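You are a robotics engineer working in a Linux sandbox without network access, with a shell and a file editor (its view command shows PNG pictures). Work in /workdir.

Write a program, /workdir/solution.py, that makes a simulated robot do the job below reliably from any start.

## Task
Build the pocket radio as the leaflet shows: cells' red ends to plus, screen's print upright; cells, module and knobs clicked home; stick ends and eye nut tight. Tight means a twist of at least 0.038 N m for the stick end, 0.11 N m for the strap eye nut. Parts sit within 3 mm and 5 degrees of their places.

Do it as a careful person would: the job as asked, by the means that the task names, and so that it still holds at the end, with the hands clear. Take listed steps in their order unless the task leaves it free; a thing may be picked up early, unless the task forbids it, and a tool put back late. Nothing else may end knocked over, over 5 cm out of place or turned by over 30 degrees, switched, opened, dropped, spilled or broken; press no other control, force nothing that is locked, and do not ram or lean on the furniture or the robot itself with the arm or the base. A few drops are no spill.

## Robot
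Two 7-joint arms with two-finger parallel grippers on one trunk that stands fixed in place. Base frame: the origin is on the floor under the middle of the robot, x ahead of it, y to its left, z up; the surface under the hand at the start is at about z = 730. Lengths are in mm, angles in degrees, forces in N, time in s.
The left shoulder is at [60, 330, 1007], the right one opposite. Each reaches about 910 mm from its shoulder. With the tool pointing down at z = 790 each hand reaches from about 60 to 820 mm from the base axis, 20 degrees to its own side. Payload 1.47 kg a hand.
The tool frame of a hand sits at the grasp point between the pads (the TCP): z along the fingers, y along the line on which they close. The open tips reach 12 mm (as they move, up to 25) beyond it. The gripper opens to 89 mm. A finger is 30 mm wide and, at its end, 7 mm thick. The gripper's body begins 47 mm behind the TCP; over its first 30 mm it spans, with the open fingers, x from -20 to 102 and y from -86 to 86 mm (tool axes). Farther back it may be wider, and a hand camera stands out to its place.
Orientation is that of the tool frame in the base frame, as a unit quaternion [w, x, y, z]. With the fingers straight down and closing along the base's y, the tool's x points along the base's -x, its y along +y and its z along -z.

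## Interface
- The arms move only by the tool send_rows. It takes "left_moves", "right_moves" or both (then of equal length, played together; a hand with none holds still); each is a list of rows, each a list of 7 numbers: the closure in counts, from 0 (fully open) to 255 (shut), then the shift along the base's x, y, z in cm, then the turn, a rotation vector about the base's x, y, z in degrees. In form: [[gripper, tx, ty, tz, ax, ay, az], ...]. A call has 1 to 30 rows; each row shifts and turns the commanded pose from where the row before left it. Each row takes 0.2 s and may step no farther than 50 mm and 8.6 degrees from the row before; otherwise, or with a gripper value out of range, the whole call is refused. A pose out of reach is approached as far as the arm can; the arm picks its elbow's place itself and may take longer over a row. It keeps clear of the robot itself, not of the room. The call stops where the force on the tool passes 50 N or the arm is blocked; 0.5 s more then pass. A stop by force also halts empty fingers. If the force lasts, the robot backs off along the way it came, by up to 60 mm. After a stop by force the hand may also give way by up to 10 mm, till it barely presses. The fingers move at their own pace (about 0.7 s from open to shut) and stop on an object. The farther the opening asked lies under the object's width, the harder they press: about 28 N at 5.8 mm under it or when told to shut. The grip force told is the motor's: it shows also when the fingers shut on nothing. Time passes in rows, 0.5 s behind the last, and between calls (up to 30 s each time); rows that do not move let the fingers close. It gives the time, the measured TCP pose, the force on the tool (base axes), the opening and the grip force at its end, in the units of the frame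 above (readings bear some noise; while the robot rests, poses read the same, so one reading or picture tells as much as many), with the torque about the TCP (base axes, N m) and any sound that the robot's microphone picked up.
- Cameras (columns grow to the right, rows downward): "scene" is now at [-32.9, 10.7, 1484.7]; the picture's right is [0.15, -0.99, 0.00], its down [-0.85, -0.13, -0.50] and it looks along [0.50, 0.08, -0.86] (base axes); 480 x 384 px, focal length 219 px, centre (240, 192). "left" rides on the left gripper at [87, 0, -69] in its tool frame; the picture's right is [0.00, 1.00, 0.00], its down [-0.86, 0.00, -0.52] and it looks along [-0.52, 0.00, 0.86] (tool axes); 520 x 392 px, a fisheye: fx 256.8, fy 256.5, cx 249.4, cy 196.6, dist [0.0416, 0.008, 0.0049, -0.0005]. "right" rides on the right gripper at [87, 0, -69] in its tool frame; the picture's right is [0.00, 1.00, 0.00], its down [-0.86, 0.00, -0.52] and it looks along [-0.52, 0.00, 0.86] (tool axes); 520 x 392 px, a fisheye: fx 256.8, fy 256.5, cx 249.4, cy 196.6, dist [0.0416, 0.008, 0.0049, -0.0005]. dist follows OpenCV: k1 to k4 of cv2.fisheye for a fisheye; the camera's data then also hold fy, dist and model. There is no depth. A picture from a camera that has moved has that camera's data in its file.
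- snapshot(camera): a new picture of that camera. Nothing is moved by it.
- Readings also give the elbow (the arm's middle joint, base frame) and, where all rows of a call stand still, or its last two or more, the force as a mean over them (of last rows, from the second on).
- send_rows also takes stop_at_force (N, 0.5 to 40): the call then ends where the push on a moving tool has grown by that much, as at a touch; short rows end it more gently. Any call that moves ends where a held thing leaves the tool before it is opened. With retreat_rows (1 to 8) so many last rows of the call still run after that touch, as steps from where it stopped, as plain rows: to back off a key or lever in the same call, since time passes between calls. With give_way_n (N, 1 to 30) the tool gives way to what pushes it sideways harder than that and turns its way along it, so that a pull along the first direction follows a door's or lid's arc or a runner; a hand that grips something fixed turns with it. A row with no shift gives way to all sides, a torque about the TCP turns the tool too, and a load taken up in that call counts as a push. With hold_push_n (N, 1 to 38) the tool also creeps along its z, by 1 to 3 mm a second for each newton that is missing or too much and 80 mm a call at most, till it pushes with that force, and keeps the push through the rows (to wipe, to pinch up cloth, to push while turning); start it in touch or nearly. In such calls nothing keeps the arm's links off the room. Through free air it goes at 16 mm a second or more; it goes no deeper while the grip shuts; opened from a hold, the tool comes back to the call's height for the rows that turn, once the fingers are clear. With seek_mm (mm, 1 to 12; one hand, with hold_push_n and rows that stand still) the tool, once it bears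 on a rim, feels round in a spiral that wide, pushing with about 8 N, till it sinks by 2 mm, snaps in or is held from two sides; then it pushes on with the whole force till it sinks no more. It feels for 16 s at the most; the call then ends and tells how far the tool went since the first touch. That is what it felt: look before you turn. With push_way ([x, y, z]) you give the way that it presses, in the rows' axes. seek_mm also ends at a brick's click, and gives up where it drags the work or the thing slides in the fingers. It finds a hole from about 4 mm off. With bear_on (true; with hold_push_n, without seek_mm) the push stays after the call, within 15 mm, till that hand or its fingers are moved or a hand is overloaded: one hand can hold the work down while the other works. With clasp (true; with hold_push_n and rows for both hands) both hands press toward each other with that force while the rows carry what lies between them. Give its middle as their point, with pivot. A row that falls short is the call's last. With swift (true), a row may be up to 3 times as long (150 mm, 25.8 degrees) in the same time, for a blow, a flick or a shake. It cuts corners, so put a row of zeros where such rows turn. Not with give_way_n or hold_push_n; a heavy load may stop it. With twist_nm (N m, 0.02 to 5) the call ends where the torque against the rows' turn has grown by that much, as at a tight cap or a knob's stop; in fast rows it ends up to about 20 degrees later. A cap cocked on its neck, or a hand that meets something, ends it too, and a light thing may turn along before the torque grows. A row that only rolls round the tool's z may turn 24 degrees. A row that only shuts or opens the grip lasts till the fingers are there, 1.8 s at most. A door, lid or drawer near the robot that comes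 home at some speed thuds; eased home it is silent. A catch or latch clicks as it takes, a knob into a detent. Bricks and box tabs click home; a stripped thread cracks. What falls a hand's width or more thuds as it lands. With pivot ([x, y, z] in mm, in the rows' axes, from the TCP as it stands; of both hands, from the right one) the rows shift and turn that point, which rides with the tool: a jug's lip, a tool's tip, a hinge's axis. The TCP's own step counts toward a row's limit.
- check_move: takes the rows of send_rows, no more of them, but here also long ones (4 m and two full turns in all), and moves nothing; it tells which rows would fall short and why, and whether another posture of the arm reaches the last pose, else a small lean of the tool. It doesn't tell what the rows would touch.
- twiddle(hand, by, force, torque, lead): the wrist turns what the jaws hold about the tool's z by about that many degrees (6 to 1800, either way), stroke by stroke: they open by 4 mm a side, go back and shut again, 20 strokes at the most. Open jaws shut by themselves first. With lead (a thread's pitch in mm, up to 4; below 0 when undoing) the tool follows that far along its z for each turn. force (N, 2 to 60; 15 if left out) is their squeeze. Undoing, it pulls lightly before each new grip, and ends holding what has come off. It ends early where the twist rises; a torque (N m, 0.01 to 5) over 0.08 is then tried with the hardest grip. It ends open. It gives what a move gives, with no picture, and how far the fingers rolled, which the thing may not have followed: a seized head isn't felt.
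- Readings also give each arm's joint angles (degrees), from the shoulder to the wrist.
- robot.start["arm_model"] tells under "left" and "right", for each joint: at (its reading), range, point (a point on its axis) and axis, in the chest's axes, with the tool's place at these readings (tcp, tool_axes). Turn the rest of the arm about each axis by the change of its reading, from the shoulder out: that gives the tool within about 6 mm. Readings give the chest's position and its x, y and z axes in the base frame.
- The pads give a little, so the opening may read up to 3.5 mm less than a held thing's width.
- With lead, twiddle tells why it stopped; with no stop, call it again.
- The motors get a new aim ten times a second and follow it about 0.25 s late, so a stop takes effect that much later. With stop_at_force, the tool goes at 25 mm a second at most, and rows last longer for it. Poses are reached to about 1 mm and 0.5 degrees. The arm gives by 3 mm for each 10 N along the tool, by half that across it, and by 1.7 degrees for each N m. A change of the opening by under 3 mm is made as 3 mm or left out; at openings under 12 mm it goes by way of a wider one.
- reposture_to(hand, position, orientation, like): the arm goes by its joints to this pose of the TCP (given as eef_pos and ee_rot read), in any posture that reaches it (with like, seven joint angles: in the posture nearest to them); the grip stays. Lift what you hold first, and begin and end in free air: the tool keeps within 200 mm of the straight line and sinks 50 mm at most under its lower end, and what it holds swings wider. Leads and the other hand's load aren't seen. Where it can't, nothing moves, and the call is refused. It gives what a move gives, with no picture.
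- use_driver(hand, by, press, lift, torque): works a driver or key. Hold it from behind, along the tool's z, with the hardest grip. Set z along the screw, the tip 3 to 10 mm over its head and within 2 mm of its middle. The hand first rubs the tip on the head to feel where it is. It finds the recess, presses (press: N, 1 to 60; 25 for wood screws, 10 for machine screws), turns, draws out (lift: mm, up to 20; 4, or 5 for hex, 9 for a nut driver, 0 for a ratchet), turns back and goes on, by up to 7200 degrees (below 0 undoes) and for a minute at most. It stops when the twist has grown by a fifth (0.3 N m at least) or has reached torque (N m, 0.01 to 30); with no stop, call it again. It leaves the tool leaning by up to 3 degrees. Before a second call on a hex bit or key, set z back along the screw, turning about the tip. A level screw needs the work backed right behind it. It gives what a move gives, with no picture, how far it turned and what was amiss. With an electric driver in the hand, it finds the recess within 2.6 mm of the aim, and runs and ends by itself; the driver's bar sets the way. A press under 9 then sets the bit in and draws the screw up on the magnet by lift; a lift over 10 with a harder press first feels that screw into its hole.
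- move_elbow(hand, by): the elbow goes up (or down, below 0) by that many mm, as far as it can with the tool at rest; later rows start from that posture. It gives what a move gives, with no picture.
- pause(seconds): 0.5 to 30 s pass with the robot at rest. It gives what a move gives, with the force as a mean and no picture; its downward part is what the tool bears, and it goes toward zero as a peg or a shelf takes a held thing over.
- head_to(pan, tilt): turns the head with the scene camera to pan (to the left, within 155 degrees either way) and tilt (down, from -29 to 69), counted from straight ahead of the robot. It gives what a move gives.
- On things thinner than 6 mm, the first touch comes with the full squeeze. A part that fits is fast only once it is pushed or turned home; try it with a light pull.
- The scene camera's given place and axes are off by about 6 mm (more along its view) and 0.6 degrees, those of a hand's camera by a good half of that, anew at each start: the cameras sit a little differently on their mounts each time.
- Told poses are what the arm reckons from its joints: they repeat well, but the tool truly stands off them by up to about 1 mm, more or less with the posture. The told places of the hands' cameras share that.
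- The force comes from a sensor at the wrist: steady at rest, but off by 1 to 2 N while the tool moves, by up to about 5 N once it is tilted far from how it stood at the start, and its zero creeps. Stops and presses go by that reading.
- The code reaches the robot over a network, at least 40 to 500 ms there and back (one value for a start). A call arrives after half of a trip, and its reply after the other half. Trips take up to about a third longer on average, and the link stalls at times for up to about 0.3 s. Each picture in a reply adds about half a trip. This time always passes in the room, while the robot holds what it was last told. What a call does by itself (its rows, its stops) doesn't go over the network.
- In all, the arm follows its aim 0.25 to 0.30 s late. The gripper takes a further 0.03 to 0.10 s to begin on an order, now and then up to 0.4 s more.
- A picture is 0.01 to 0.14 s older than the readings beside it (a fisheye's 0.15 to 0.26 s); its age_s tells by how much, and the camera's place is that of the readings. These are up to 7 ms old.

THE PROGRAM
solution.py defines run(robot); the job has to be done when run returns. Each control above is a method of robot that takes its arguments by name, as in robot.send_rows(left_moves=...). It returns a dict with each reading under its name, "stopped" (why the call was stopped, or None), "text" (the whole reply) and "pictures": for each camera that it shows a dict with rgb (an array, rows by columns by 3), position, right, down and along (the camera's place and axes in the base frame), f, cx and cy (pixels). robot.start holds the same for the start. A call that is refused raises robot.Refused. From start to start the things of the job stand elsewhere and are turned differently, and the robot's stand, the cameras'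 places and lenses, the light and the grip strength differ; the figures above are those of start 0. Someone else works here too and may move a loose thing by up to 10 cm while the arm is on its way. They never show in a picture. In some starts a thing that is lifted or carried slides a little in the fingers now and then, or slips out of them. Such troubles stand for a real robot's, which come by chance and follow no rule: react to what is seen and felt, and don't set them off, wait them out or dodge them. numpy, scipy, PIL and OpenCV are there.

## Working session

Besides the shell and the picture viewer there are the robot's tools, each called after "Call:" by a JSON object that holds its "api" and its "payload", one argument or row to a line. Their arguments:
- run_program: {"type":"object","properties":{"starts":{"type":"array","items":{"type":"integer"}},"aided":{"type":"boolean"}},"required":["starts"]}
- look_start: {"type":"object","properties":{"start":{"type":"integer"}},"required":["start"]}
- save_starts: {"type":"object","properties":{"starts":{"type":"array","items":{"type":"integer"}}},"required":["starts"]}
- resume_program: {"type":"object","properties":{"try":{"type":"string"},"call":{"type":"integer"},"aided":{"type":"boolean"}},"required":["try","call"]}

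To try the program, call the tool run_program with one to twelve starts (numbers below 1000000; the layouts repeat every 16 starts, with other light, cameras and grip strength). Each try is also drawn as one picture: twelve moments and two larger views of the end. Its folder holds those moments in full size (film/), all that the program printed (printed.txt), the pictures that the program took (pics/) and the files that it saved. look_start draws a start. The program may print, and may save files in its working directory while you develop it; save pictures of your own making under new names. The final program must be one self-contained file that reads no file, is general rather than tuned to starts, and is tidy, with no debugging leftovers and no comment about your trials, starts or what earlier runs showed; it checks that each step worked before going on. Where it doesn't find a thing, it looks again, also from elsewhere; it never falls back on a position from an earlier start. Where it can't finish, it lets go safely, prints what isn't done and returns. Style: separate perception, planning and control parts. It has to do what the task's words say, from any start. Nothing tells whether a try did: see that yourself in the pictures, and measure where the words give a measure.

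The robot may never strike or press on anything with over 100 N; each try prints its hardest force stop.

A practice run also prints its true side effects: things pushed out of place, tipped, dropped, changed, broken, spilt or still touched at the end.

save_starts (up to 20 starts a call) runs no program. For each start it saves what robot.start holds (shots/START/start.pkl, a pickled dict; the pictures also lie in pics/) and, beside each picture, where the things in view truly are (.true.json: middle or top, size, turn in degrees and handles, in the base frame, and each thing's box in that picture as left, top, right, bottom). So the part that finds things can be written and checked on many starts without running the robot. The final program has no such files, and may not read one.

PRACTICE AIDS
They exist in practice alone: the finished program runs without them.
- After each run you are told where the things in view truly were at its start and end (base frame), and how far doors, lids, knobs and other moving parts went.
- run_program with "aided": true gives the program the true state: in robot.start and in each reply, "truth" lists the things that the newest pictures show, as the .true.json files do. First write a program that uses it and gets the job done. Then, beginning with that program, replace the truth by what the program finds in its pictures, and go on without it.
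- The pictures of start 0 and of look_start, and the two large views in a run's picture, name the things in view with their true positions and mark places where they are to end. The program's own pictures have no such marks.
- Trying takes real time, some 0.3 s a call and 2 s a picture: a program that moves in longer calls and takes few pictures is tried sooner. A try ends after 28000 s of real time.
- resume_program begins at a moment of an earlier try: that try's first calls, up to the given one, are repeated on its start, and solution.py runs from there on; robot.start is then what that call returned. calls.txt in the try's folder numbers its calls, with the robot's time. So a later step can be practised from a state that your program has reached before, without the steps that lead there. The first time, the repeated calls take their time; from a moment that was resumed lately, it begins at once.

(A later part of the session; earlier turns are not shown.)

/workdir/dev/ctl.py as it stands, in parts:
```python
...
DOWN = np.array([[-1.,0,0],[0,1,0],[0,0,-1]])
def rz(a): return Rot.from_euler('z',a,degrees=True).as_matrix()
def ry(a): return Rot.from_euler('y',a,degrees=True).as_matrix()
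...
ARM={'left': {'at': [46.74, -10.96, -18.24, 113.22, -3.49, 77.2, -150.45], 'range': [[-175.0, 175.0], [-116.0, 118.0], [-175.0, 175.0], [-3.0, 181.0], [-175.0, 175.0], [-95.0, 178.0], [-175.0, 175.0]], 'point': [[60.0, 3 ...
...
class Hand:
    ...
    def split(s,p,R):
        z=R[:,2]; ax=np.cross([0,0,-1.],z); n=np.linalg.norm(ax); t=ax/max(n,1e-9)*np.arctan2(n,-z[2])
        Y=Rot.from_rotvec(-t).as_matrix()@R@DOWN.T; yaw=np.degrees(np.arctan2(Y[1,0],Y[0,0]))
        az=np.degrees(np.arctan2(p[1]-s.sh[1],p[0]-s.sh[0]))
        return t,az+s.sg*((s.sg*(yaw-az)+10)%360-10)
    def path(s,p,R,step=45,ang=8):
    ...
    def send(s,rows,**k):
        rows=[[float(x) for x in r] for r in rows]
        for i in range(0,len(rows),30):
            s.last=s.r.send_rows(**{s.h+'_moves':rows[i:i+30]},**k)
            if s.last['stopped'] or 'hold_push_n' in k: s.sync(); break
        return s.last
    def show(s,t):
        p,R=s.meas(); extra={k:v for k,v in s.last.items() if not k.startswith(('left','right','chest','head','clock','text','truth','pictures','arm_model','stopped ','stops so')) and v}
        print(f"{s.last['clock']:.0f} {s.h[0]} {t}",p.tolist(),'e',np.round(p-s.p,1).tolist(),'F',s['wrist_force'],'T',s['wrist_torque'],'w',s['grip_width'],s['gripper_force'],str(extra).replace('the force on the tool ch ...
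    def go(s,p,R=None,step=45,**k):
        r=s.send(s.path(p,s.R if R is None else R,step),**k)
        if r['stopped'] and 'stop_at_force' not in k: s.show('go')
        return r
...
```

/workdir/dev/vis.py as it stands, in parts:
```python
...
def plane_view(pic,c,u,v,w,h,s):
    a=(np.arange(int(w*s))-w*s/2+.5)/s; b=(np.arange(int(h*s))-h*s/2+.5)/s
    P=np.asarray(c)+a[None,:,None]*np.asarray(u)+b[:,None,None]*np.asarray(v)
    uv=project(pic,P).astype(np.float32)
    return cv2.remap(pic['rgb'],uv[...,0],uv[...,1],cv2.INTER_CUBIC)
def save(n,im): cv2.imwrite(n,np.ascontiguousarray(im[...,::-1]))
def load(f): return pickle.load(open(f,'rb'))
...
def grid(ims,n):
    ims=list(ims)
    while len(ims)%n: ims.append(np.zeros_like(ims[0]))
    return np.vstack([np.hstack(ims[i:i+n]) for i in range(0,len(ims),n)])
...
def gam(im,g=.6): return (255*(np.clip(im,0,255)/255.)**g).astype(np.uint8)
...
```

View /workdir/pics/r9a.png

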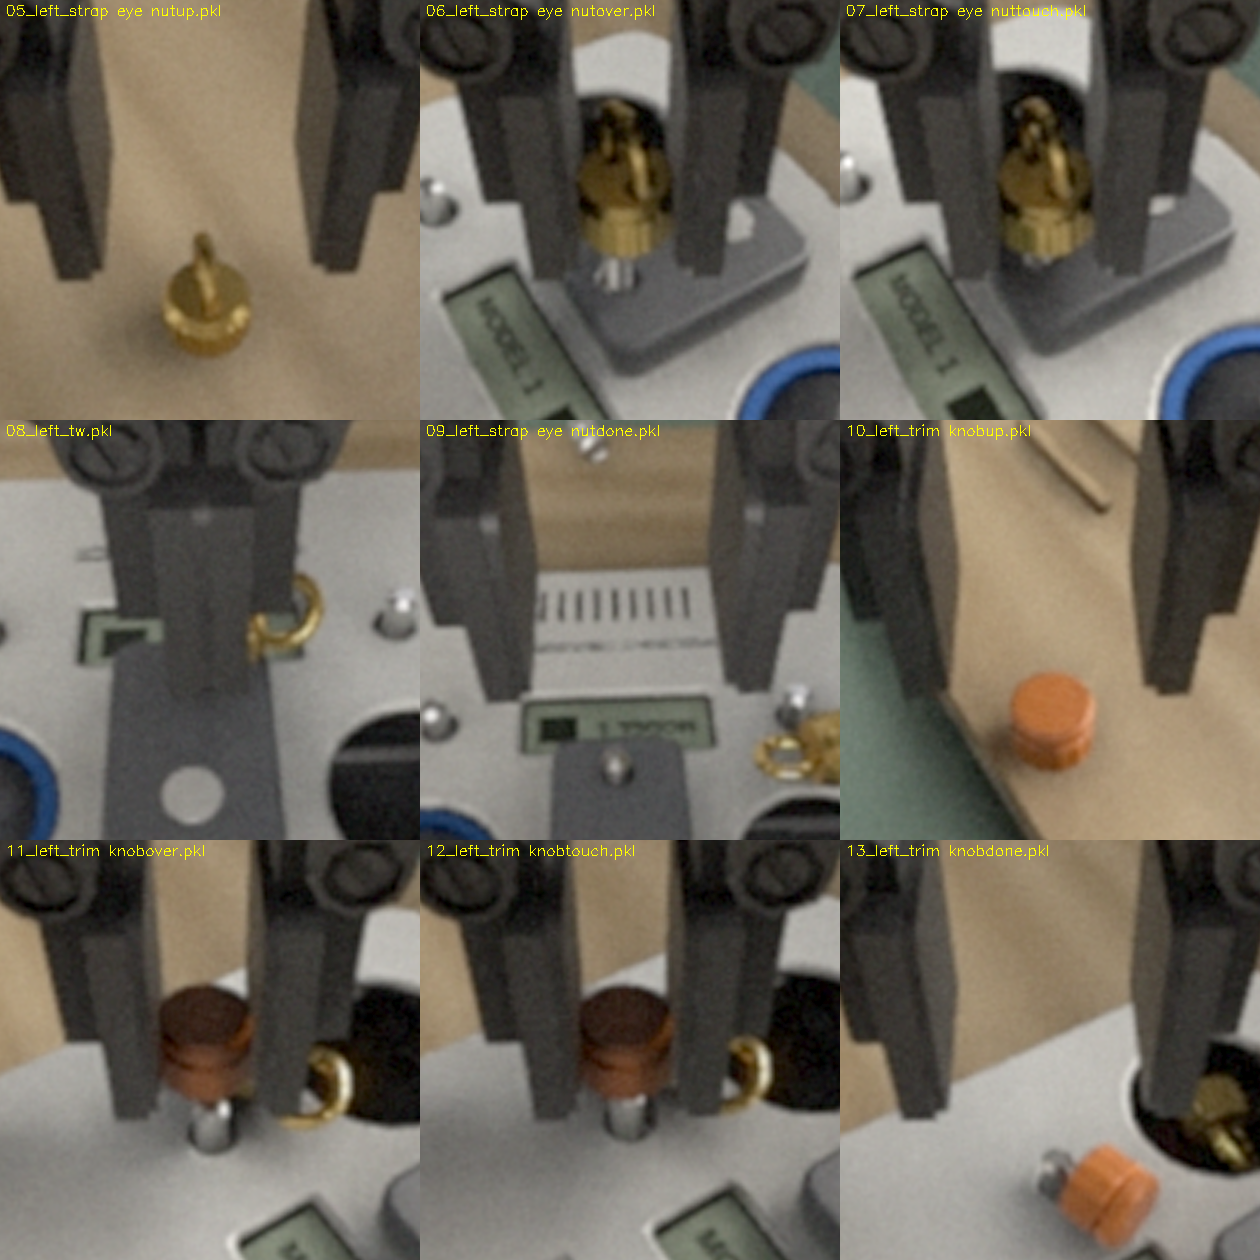

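View /workdir/start0/pics/000_scene.png

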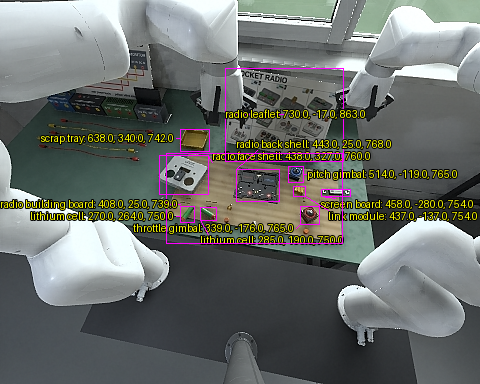

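```bash
cd /workdir && ls shots/0 shots/0/pics && python3 - <<'E'
import json,glob,numpy as np
np.set_printoptions(linewidth=200,suppress=True)
for s in range(16):
    T={}
    for f in glob.glob(f'shots/{s}/pics/*.true.json'):
        d=json.load(open(f)); d=d if isinstance(d,list) else d.get('things',d)
        for t in d: T[(t['name'],tuple(t['centre']))]=t
    if s==0: print(list(T.values())[:3])
    C=[np.array(k[1]) for k in T if k[0]=='radio back shell'][0]
    print(s,C[:2],' | '.join(f"{k[0].split()[-1][:4] if 'shell' not in k[0] else 'face'} {int(k[1][0]-C[0])},{int(k[1][1]-C[1])}" for k in sorted(T) if k[0] not in('radio back shell','radio building board','scrap tray')))
E
```

```text
shots/0:
pics
start.pkl

shots/0/pics:
000_left.json
000_left.png
000_left.true.json
000_right.json
000_right.png
000_right.true.json
000_scene.json
000_scene.png
000_scene.true.json
[{'name': 'screen board', 'centre': [458.0, -280.0, 754.0], 'size': [108.0, 22.0, 26.0], 'yaw': 98.0, 'tilt': 0, 'foot_top_z': [741.0, 767.0], 'box': [9, 127, 53, 150]}, {'name': 'throttle gimbal', 'centre': [339.0, -176.0, 765.0], 'size': [46.0, 46.0, 49.0], 'yaw': 37.0, 'tilt': 0, 'foot_top_z': [741.0, 790.0], 'box': [29, 41, 78, 93]}, {'name': 'pitch gimbal', 'centre': [514.0, -119.0, 765.0], 'size': [46.0, 46.0, 49.0], 'yaw': -16.0, 'tilt': 0, 'foot_top_z': [741.0, 790.0], 'box': [85, 145, 117, 181]}]
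0 [443.  25.] modu -6,-162 | cell -173,239 | cell -158,165 | gimb 71,-144 | face -5,302 | leaf 287,-42 | boar 15,-305 | end -170,-9 | end -124,360 | nut -116,89 | gimb -104,-201 | knob -172,92 | knob -168,-193
1 [493.  25.] modu -43,159 | cell -223,362 | cell -103,13 | gimb 43,-131 | face 11,327 | leaf 271,-85 | boar -50,-287 | end -210,158 | end -164,-180 | nut -99,76 | gimb 63,-353 | knob -170,-90 | knob -100,111
2 [443. -25.] modu -155,-156 | cell -176,111 | cell -150,241 | gimb 83,-167 | face 8,297 | leaf 266,-92 | boar -84,-274 | end -45,110 | end -35,-109 | nut -3,-239 | gimb 97,-348 | knob -114,82 | knob -76,135
3 [493. -25.] modu 66,-288 | cell -234,378 | cell -80,345 | gimb 55,-194 | face 20,215 | leaf 282,-77 | boar -99,-194 | end -167,-189 | end -90,240 | nut -9,347 | gimb -8,-344 | knob -178,148 | knob -91,-86
4 [543.  25.] modu -110,-47 | cell -175,172 | cell -150,14 | gimb 43,-155 | face -18,226 | boar 79,-312 | end -193,321 | end -175,63 | nut -170,115 | gimb -8,-338 | knob -93,-212 | knob -18,-108
5 [493.  25.] modu -51,136 | cell -172,126 | cell -172,192 | gimb 86,120 | face 34,280 | leaf 272,-45 | boar -95,-283 | end -161,-25 | end -93,207 | nut -194,277 | gimb 58,-318 | knob -161,-212 | knob -16,-314
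6 [493. -25.] modu -214,-97 | cell -142,347 | cell -139,82 | gimb 104,-87 | face 41,266 | leaf 277,-31 | boar -133,-246 | end -45,-130 | end -27,106 | nut -50,137 | gimb 88,-293 | knob -158,147 | knob -35,-163
7 [543. -25.] modu -184,141 | cell -148,307 | cell -144,222 | gimb 75,-122 | face 15,302 | leaf 258,-80 | boar -71,-225 | end -67,156 | end -42,151 | nut -184,-170 | gimb 57,-340 | knob -181,-111 | knob -178,14
8 [593.  25.] modu -17,-288 | cell -165,234 | cell -119,-21 | gimb 80,-188 | face 20,240 | boar -111,-255 | end -179,61 | end -142,117 | nut -48,-199 | gimb 86,-336 | knob -129,34 | knob -94,-101
9 [643. -25.] modu -175,-186 | cell -158,313 | cell 2,102 | gimb 63,-222 | face 3,324 | boar -80,-284 | end -166,97 | end 12,-114 | nut -99,-130 | gimb 64,-292 | knob -164,165 | knob -131,-190
10 [543.  75.] modu -40,-306 | cell -184,69 | cell -176,234 | gimb 43,-198 | face -4,186 | boar -62,-114 | end -162,129 | end -150,295 | nut -140,-157 | gimb 56,-341 | knob -158,161 | knob -66,-238
11 [493. -25.] modu -58,-120 | cell -194,186 | cell -113,308 | gimb 87,130 | plug 47,541 | face 21,321 | boar -164,-227 | end -89,167 | end -32,127 | nut -210,299 | gimb -94,-270 | knob 21,168 | knob 85,-308
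12 [543.  25.] modu -126,-91 | cell -200,260 | cell -41,112 | gimb 70,-128 | plug 47,541 | face -13,233 | boar -169,-40 | end -151,-159 | end -130,-243 | nut -72,-102 | gimb -9,-315 | knob -172,129 | knob 105,-302
13 [643. -25.] modu -155,-60 | cell -164,152 | cell -91,-2 | gimb 47,-196 | face 48,260 | boar -208,-196 | end -174,239 | end -47,242 | nut -101,-252 | gimb -103,-171 | knob -81,-101 | knob -49,100
14 [643. -25.] modu -93,-212 | cell -152,346 | cell -94,296 | gimb 43,-194 | plug 47,541 | face 37,308 | boar -16,-300 | end -223,232 | end -95,137 | nut 25,136 | gimb 115,-345 | knob -175,-116 | knob -141,39
15 [ 543. -125.] modu 72,-231 | cell -176,29 | cell -157,226 | gimb 105,-35 | face 49,278 | leaf 268,-41 | boar 114,-337 | end -54,227 | end 3,149 | nut -111,44 | gimb -121,-254 | knob -95,260 | knob -67,-209
```

View /workdir/start0/pics/000_left.png

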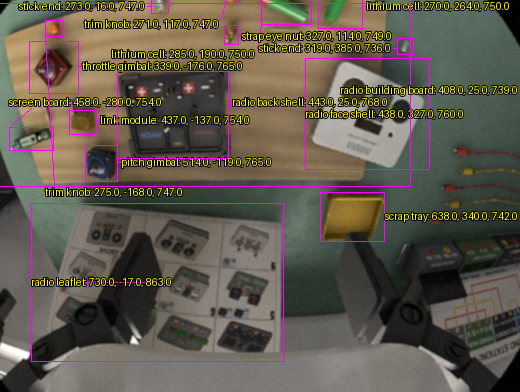

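```bash
cd /workdir && cat > /tmp/v.py <<'E'
import sys; sys.path.insert(0,'dev')
from vis import *
import json
ims=[]
for s in (0,2,5,8,11,15):
    st=load(f'shots/{s}/start.pkl')
    T=json.load(open(f'shots/{s}/pics/000_scene.true.json'))
    T=T if isinstance(T,list) else T['things']
    C=[np.array(t['centre']) for t in T if t['name']=='radio back shell'][0]
    row=[]
    for h in('left','right'):
        row.append(gam(plane_view(st['pictures'][h],[C[0]-35,C[1],741],[0,-1,0],[-1,0,0],760,380,1),.8))
    ims+=row
save('pics/boards.png',grid(ims,2))
E
python3 /tmp/v.py
```

```text
(no output)
```

View /workdir/pics/boards.png

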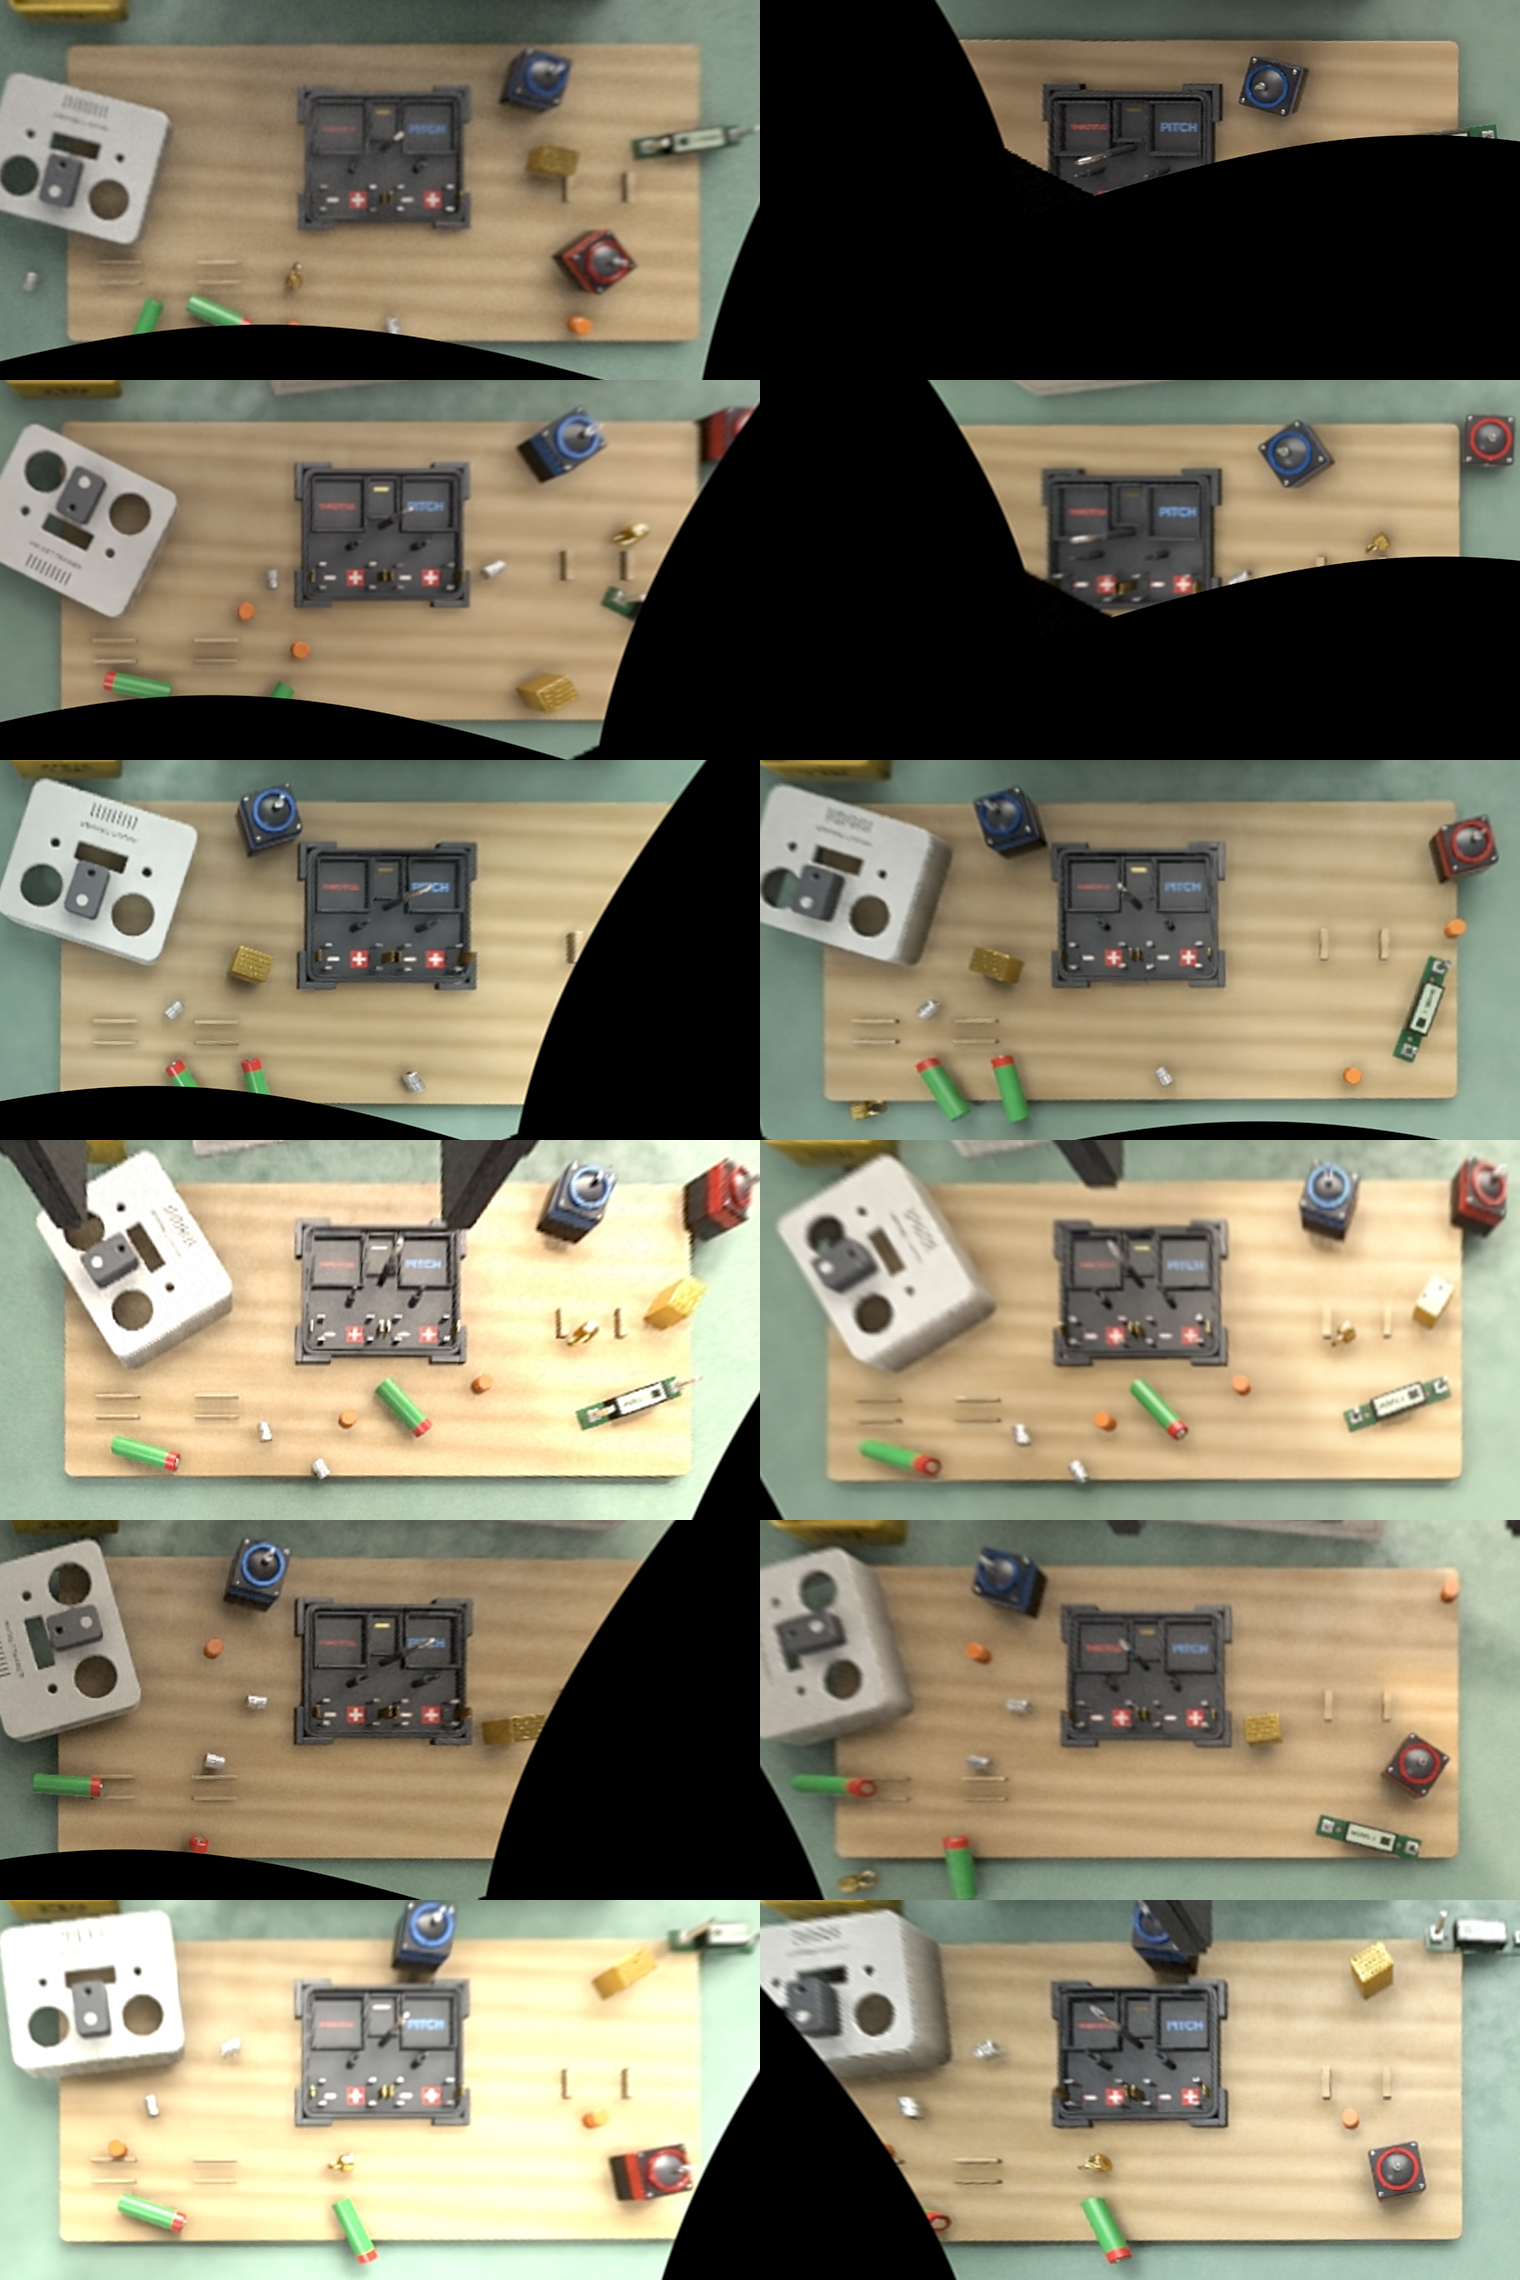

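```bash
cd /workdir && mkdir -p src
cat > dev/rec.py <<'E'


# ---- development only: records every picture with the readings before it
import pickle as _pk, time as _tm
class _Rec:
    def __init__(s, robot):
        s._r = robot; s._last = robot.start; s._n = 0; s.start = robot.start; s.Refused = robot.Refused; s.tag = ''
    def __getattr__(s, k):
        f = getattr(s._r, k)
        def call(**a):
            r = f(**a)
            if k == 'snapshot':
                s._n += 1; h = a['camera']; s.truth = r.get('truth')
                _pk.dump({'pic': r['pictures'][h], 'truth': r.get('truth'), 'hand': h, 'state': {k: v for k, v in s._last.items() if k not in ('pictures', 'truth', 'text')}}, open(f"snap_{s._n:03d}_{h}_{s.tag}.pkl", 'wb'))
            elif k != 'check_move': s._last = r
            return r
        return call
E
cat > dev/collect.py <<'E'
def run(robot):
    t0=_tm.time(); print('begin',t0)
    robot=_Rec(robot); T=robot.start['truth']
    for side in ('left','right'): ARM[side]=robot.start['arm_model'][side]
    C=np.array([t['centre'] for t in T if t['name']=='radio back shell'][0]); C[2]=744
    hands={h:Hand(robot,h) for h in('left','right')}
    def snap(H,tag): robot.tag=tag; return robot.snapshot(camera=H.h)
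    def az(H,p): return np.degrees(np.arctan2(p[1]-H.sh[1],p[0]-H.sh[0]))
    def jump(H,p,R):
        try: H.jump(p,R); return True
        except robot.Refused as e: print('refused',p,e); return False
    def roll(H,a):
        n=int(np.ceil(abs(a)/23)); H.send([[H.g,0,0,0,0,0,a/n]]*n); H.R=rz(a)@H.R
    jump(hands['right'],[330,-450,950.],rz(-120)@DOWN)
    parts={}
    for h,H in hands.items():
        sg=H.sg
        for y in (330,120):
            p=np.array([C[0]-30,C[1]+sg*y,1000.]); p[0]=min(p[0],560)
            yaw=sg*max(0,sg*az(H,p)+15)
            if jump(H,p,rz(yaw)@ry(15)@DOWN): snap(H,'survey')
            for t in robot.truth or []: parts[(t['name'],tuple(t['centre']))]=t
        a=az(H,C)
        p=C+[0,0,100]; d=np.hypot(*(p-H.sh)[:2])
        if d>690: p[:2]=H.sh[:2]+(p-H.sh)[:2]*690/d
        if jump(H,p+[0,0,70],rz(a+sg*30)@DOWN):
            snap(H,'cal'); H.go(p); snap(H,'cal')
            for k in range(3): roll(H,sg*95); snap(H,'cal')
            H.show('cal'); H.go(p+[0,0,40])
        for (n,c),t in list(parts.items()):
            if n in('radio back shell','radio building board','scrap tray','radio leaflet') or 'plug' in n or abs(c[1]-C[1])>450 or sg*(c[1]-0)<0: continue
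            p=np.array([c[0],c[1],870 if 'shell' in n else 835.]); d=np.hypot(*(p-H.sh)[:2])
            if d>700: p[:2]=H.sh[:2]+(p-H.sh)[:2]*700/d
            a=az(H,p)
            if jump(H,[*p[:2],870],rz(a+sg*20)@DOWN):
                H.go(p); snap(H,n.replace(' ','-')); roll(H,sg*80); snap(H,n.replace(' ','-')); H.show(n); H.go([*p[:2],870])
        jump(H,[330,450*sg,950.],rz(120*sg)@DOWN)
    print('end',_tm.time(),_tm.time()-t0,H.last['clock'])
E
cat dev/ctl.py dev/rec.py dev/collect.py > solution.py
```

```text
(no output)
```

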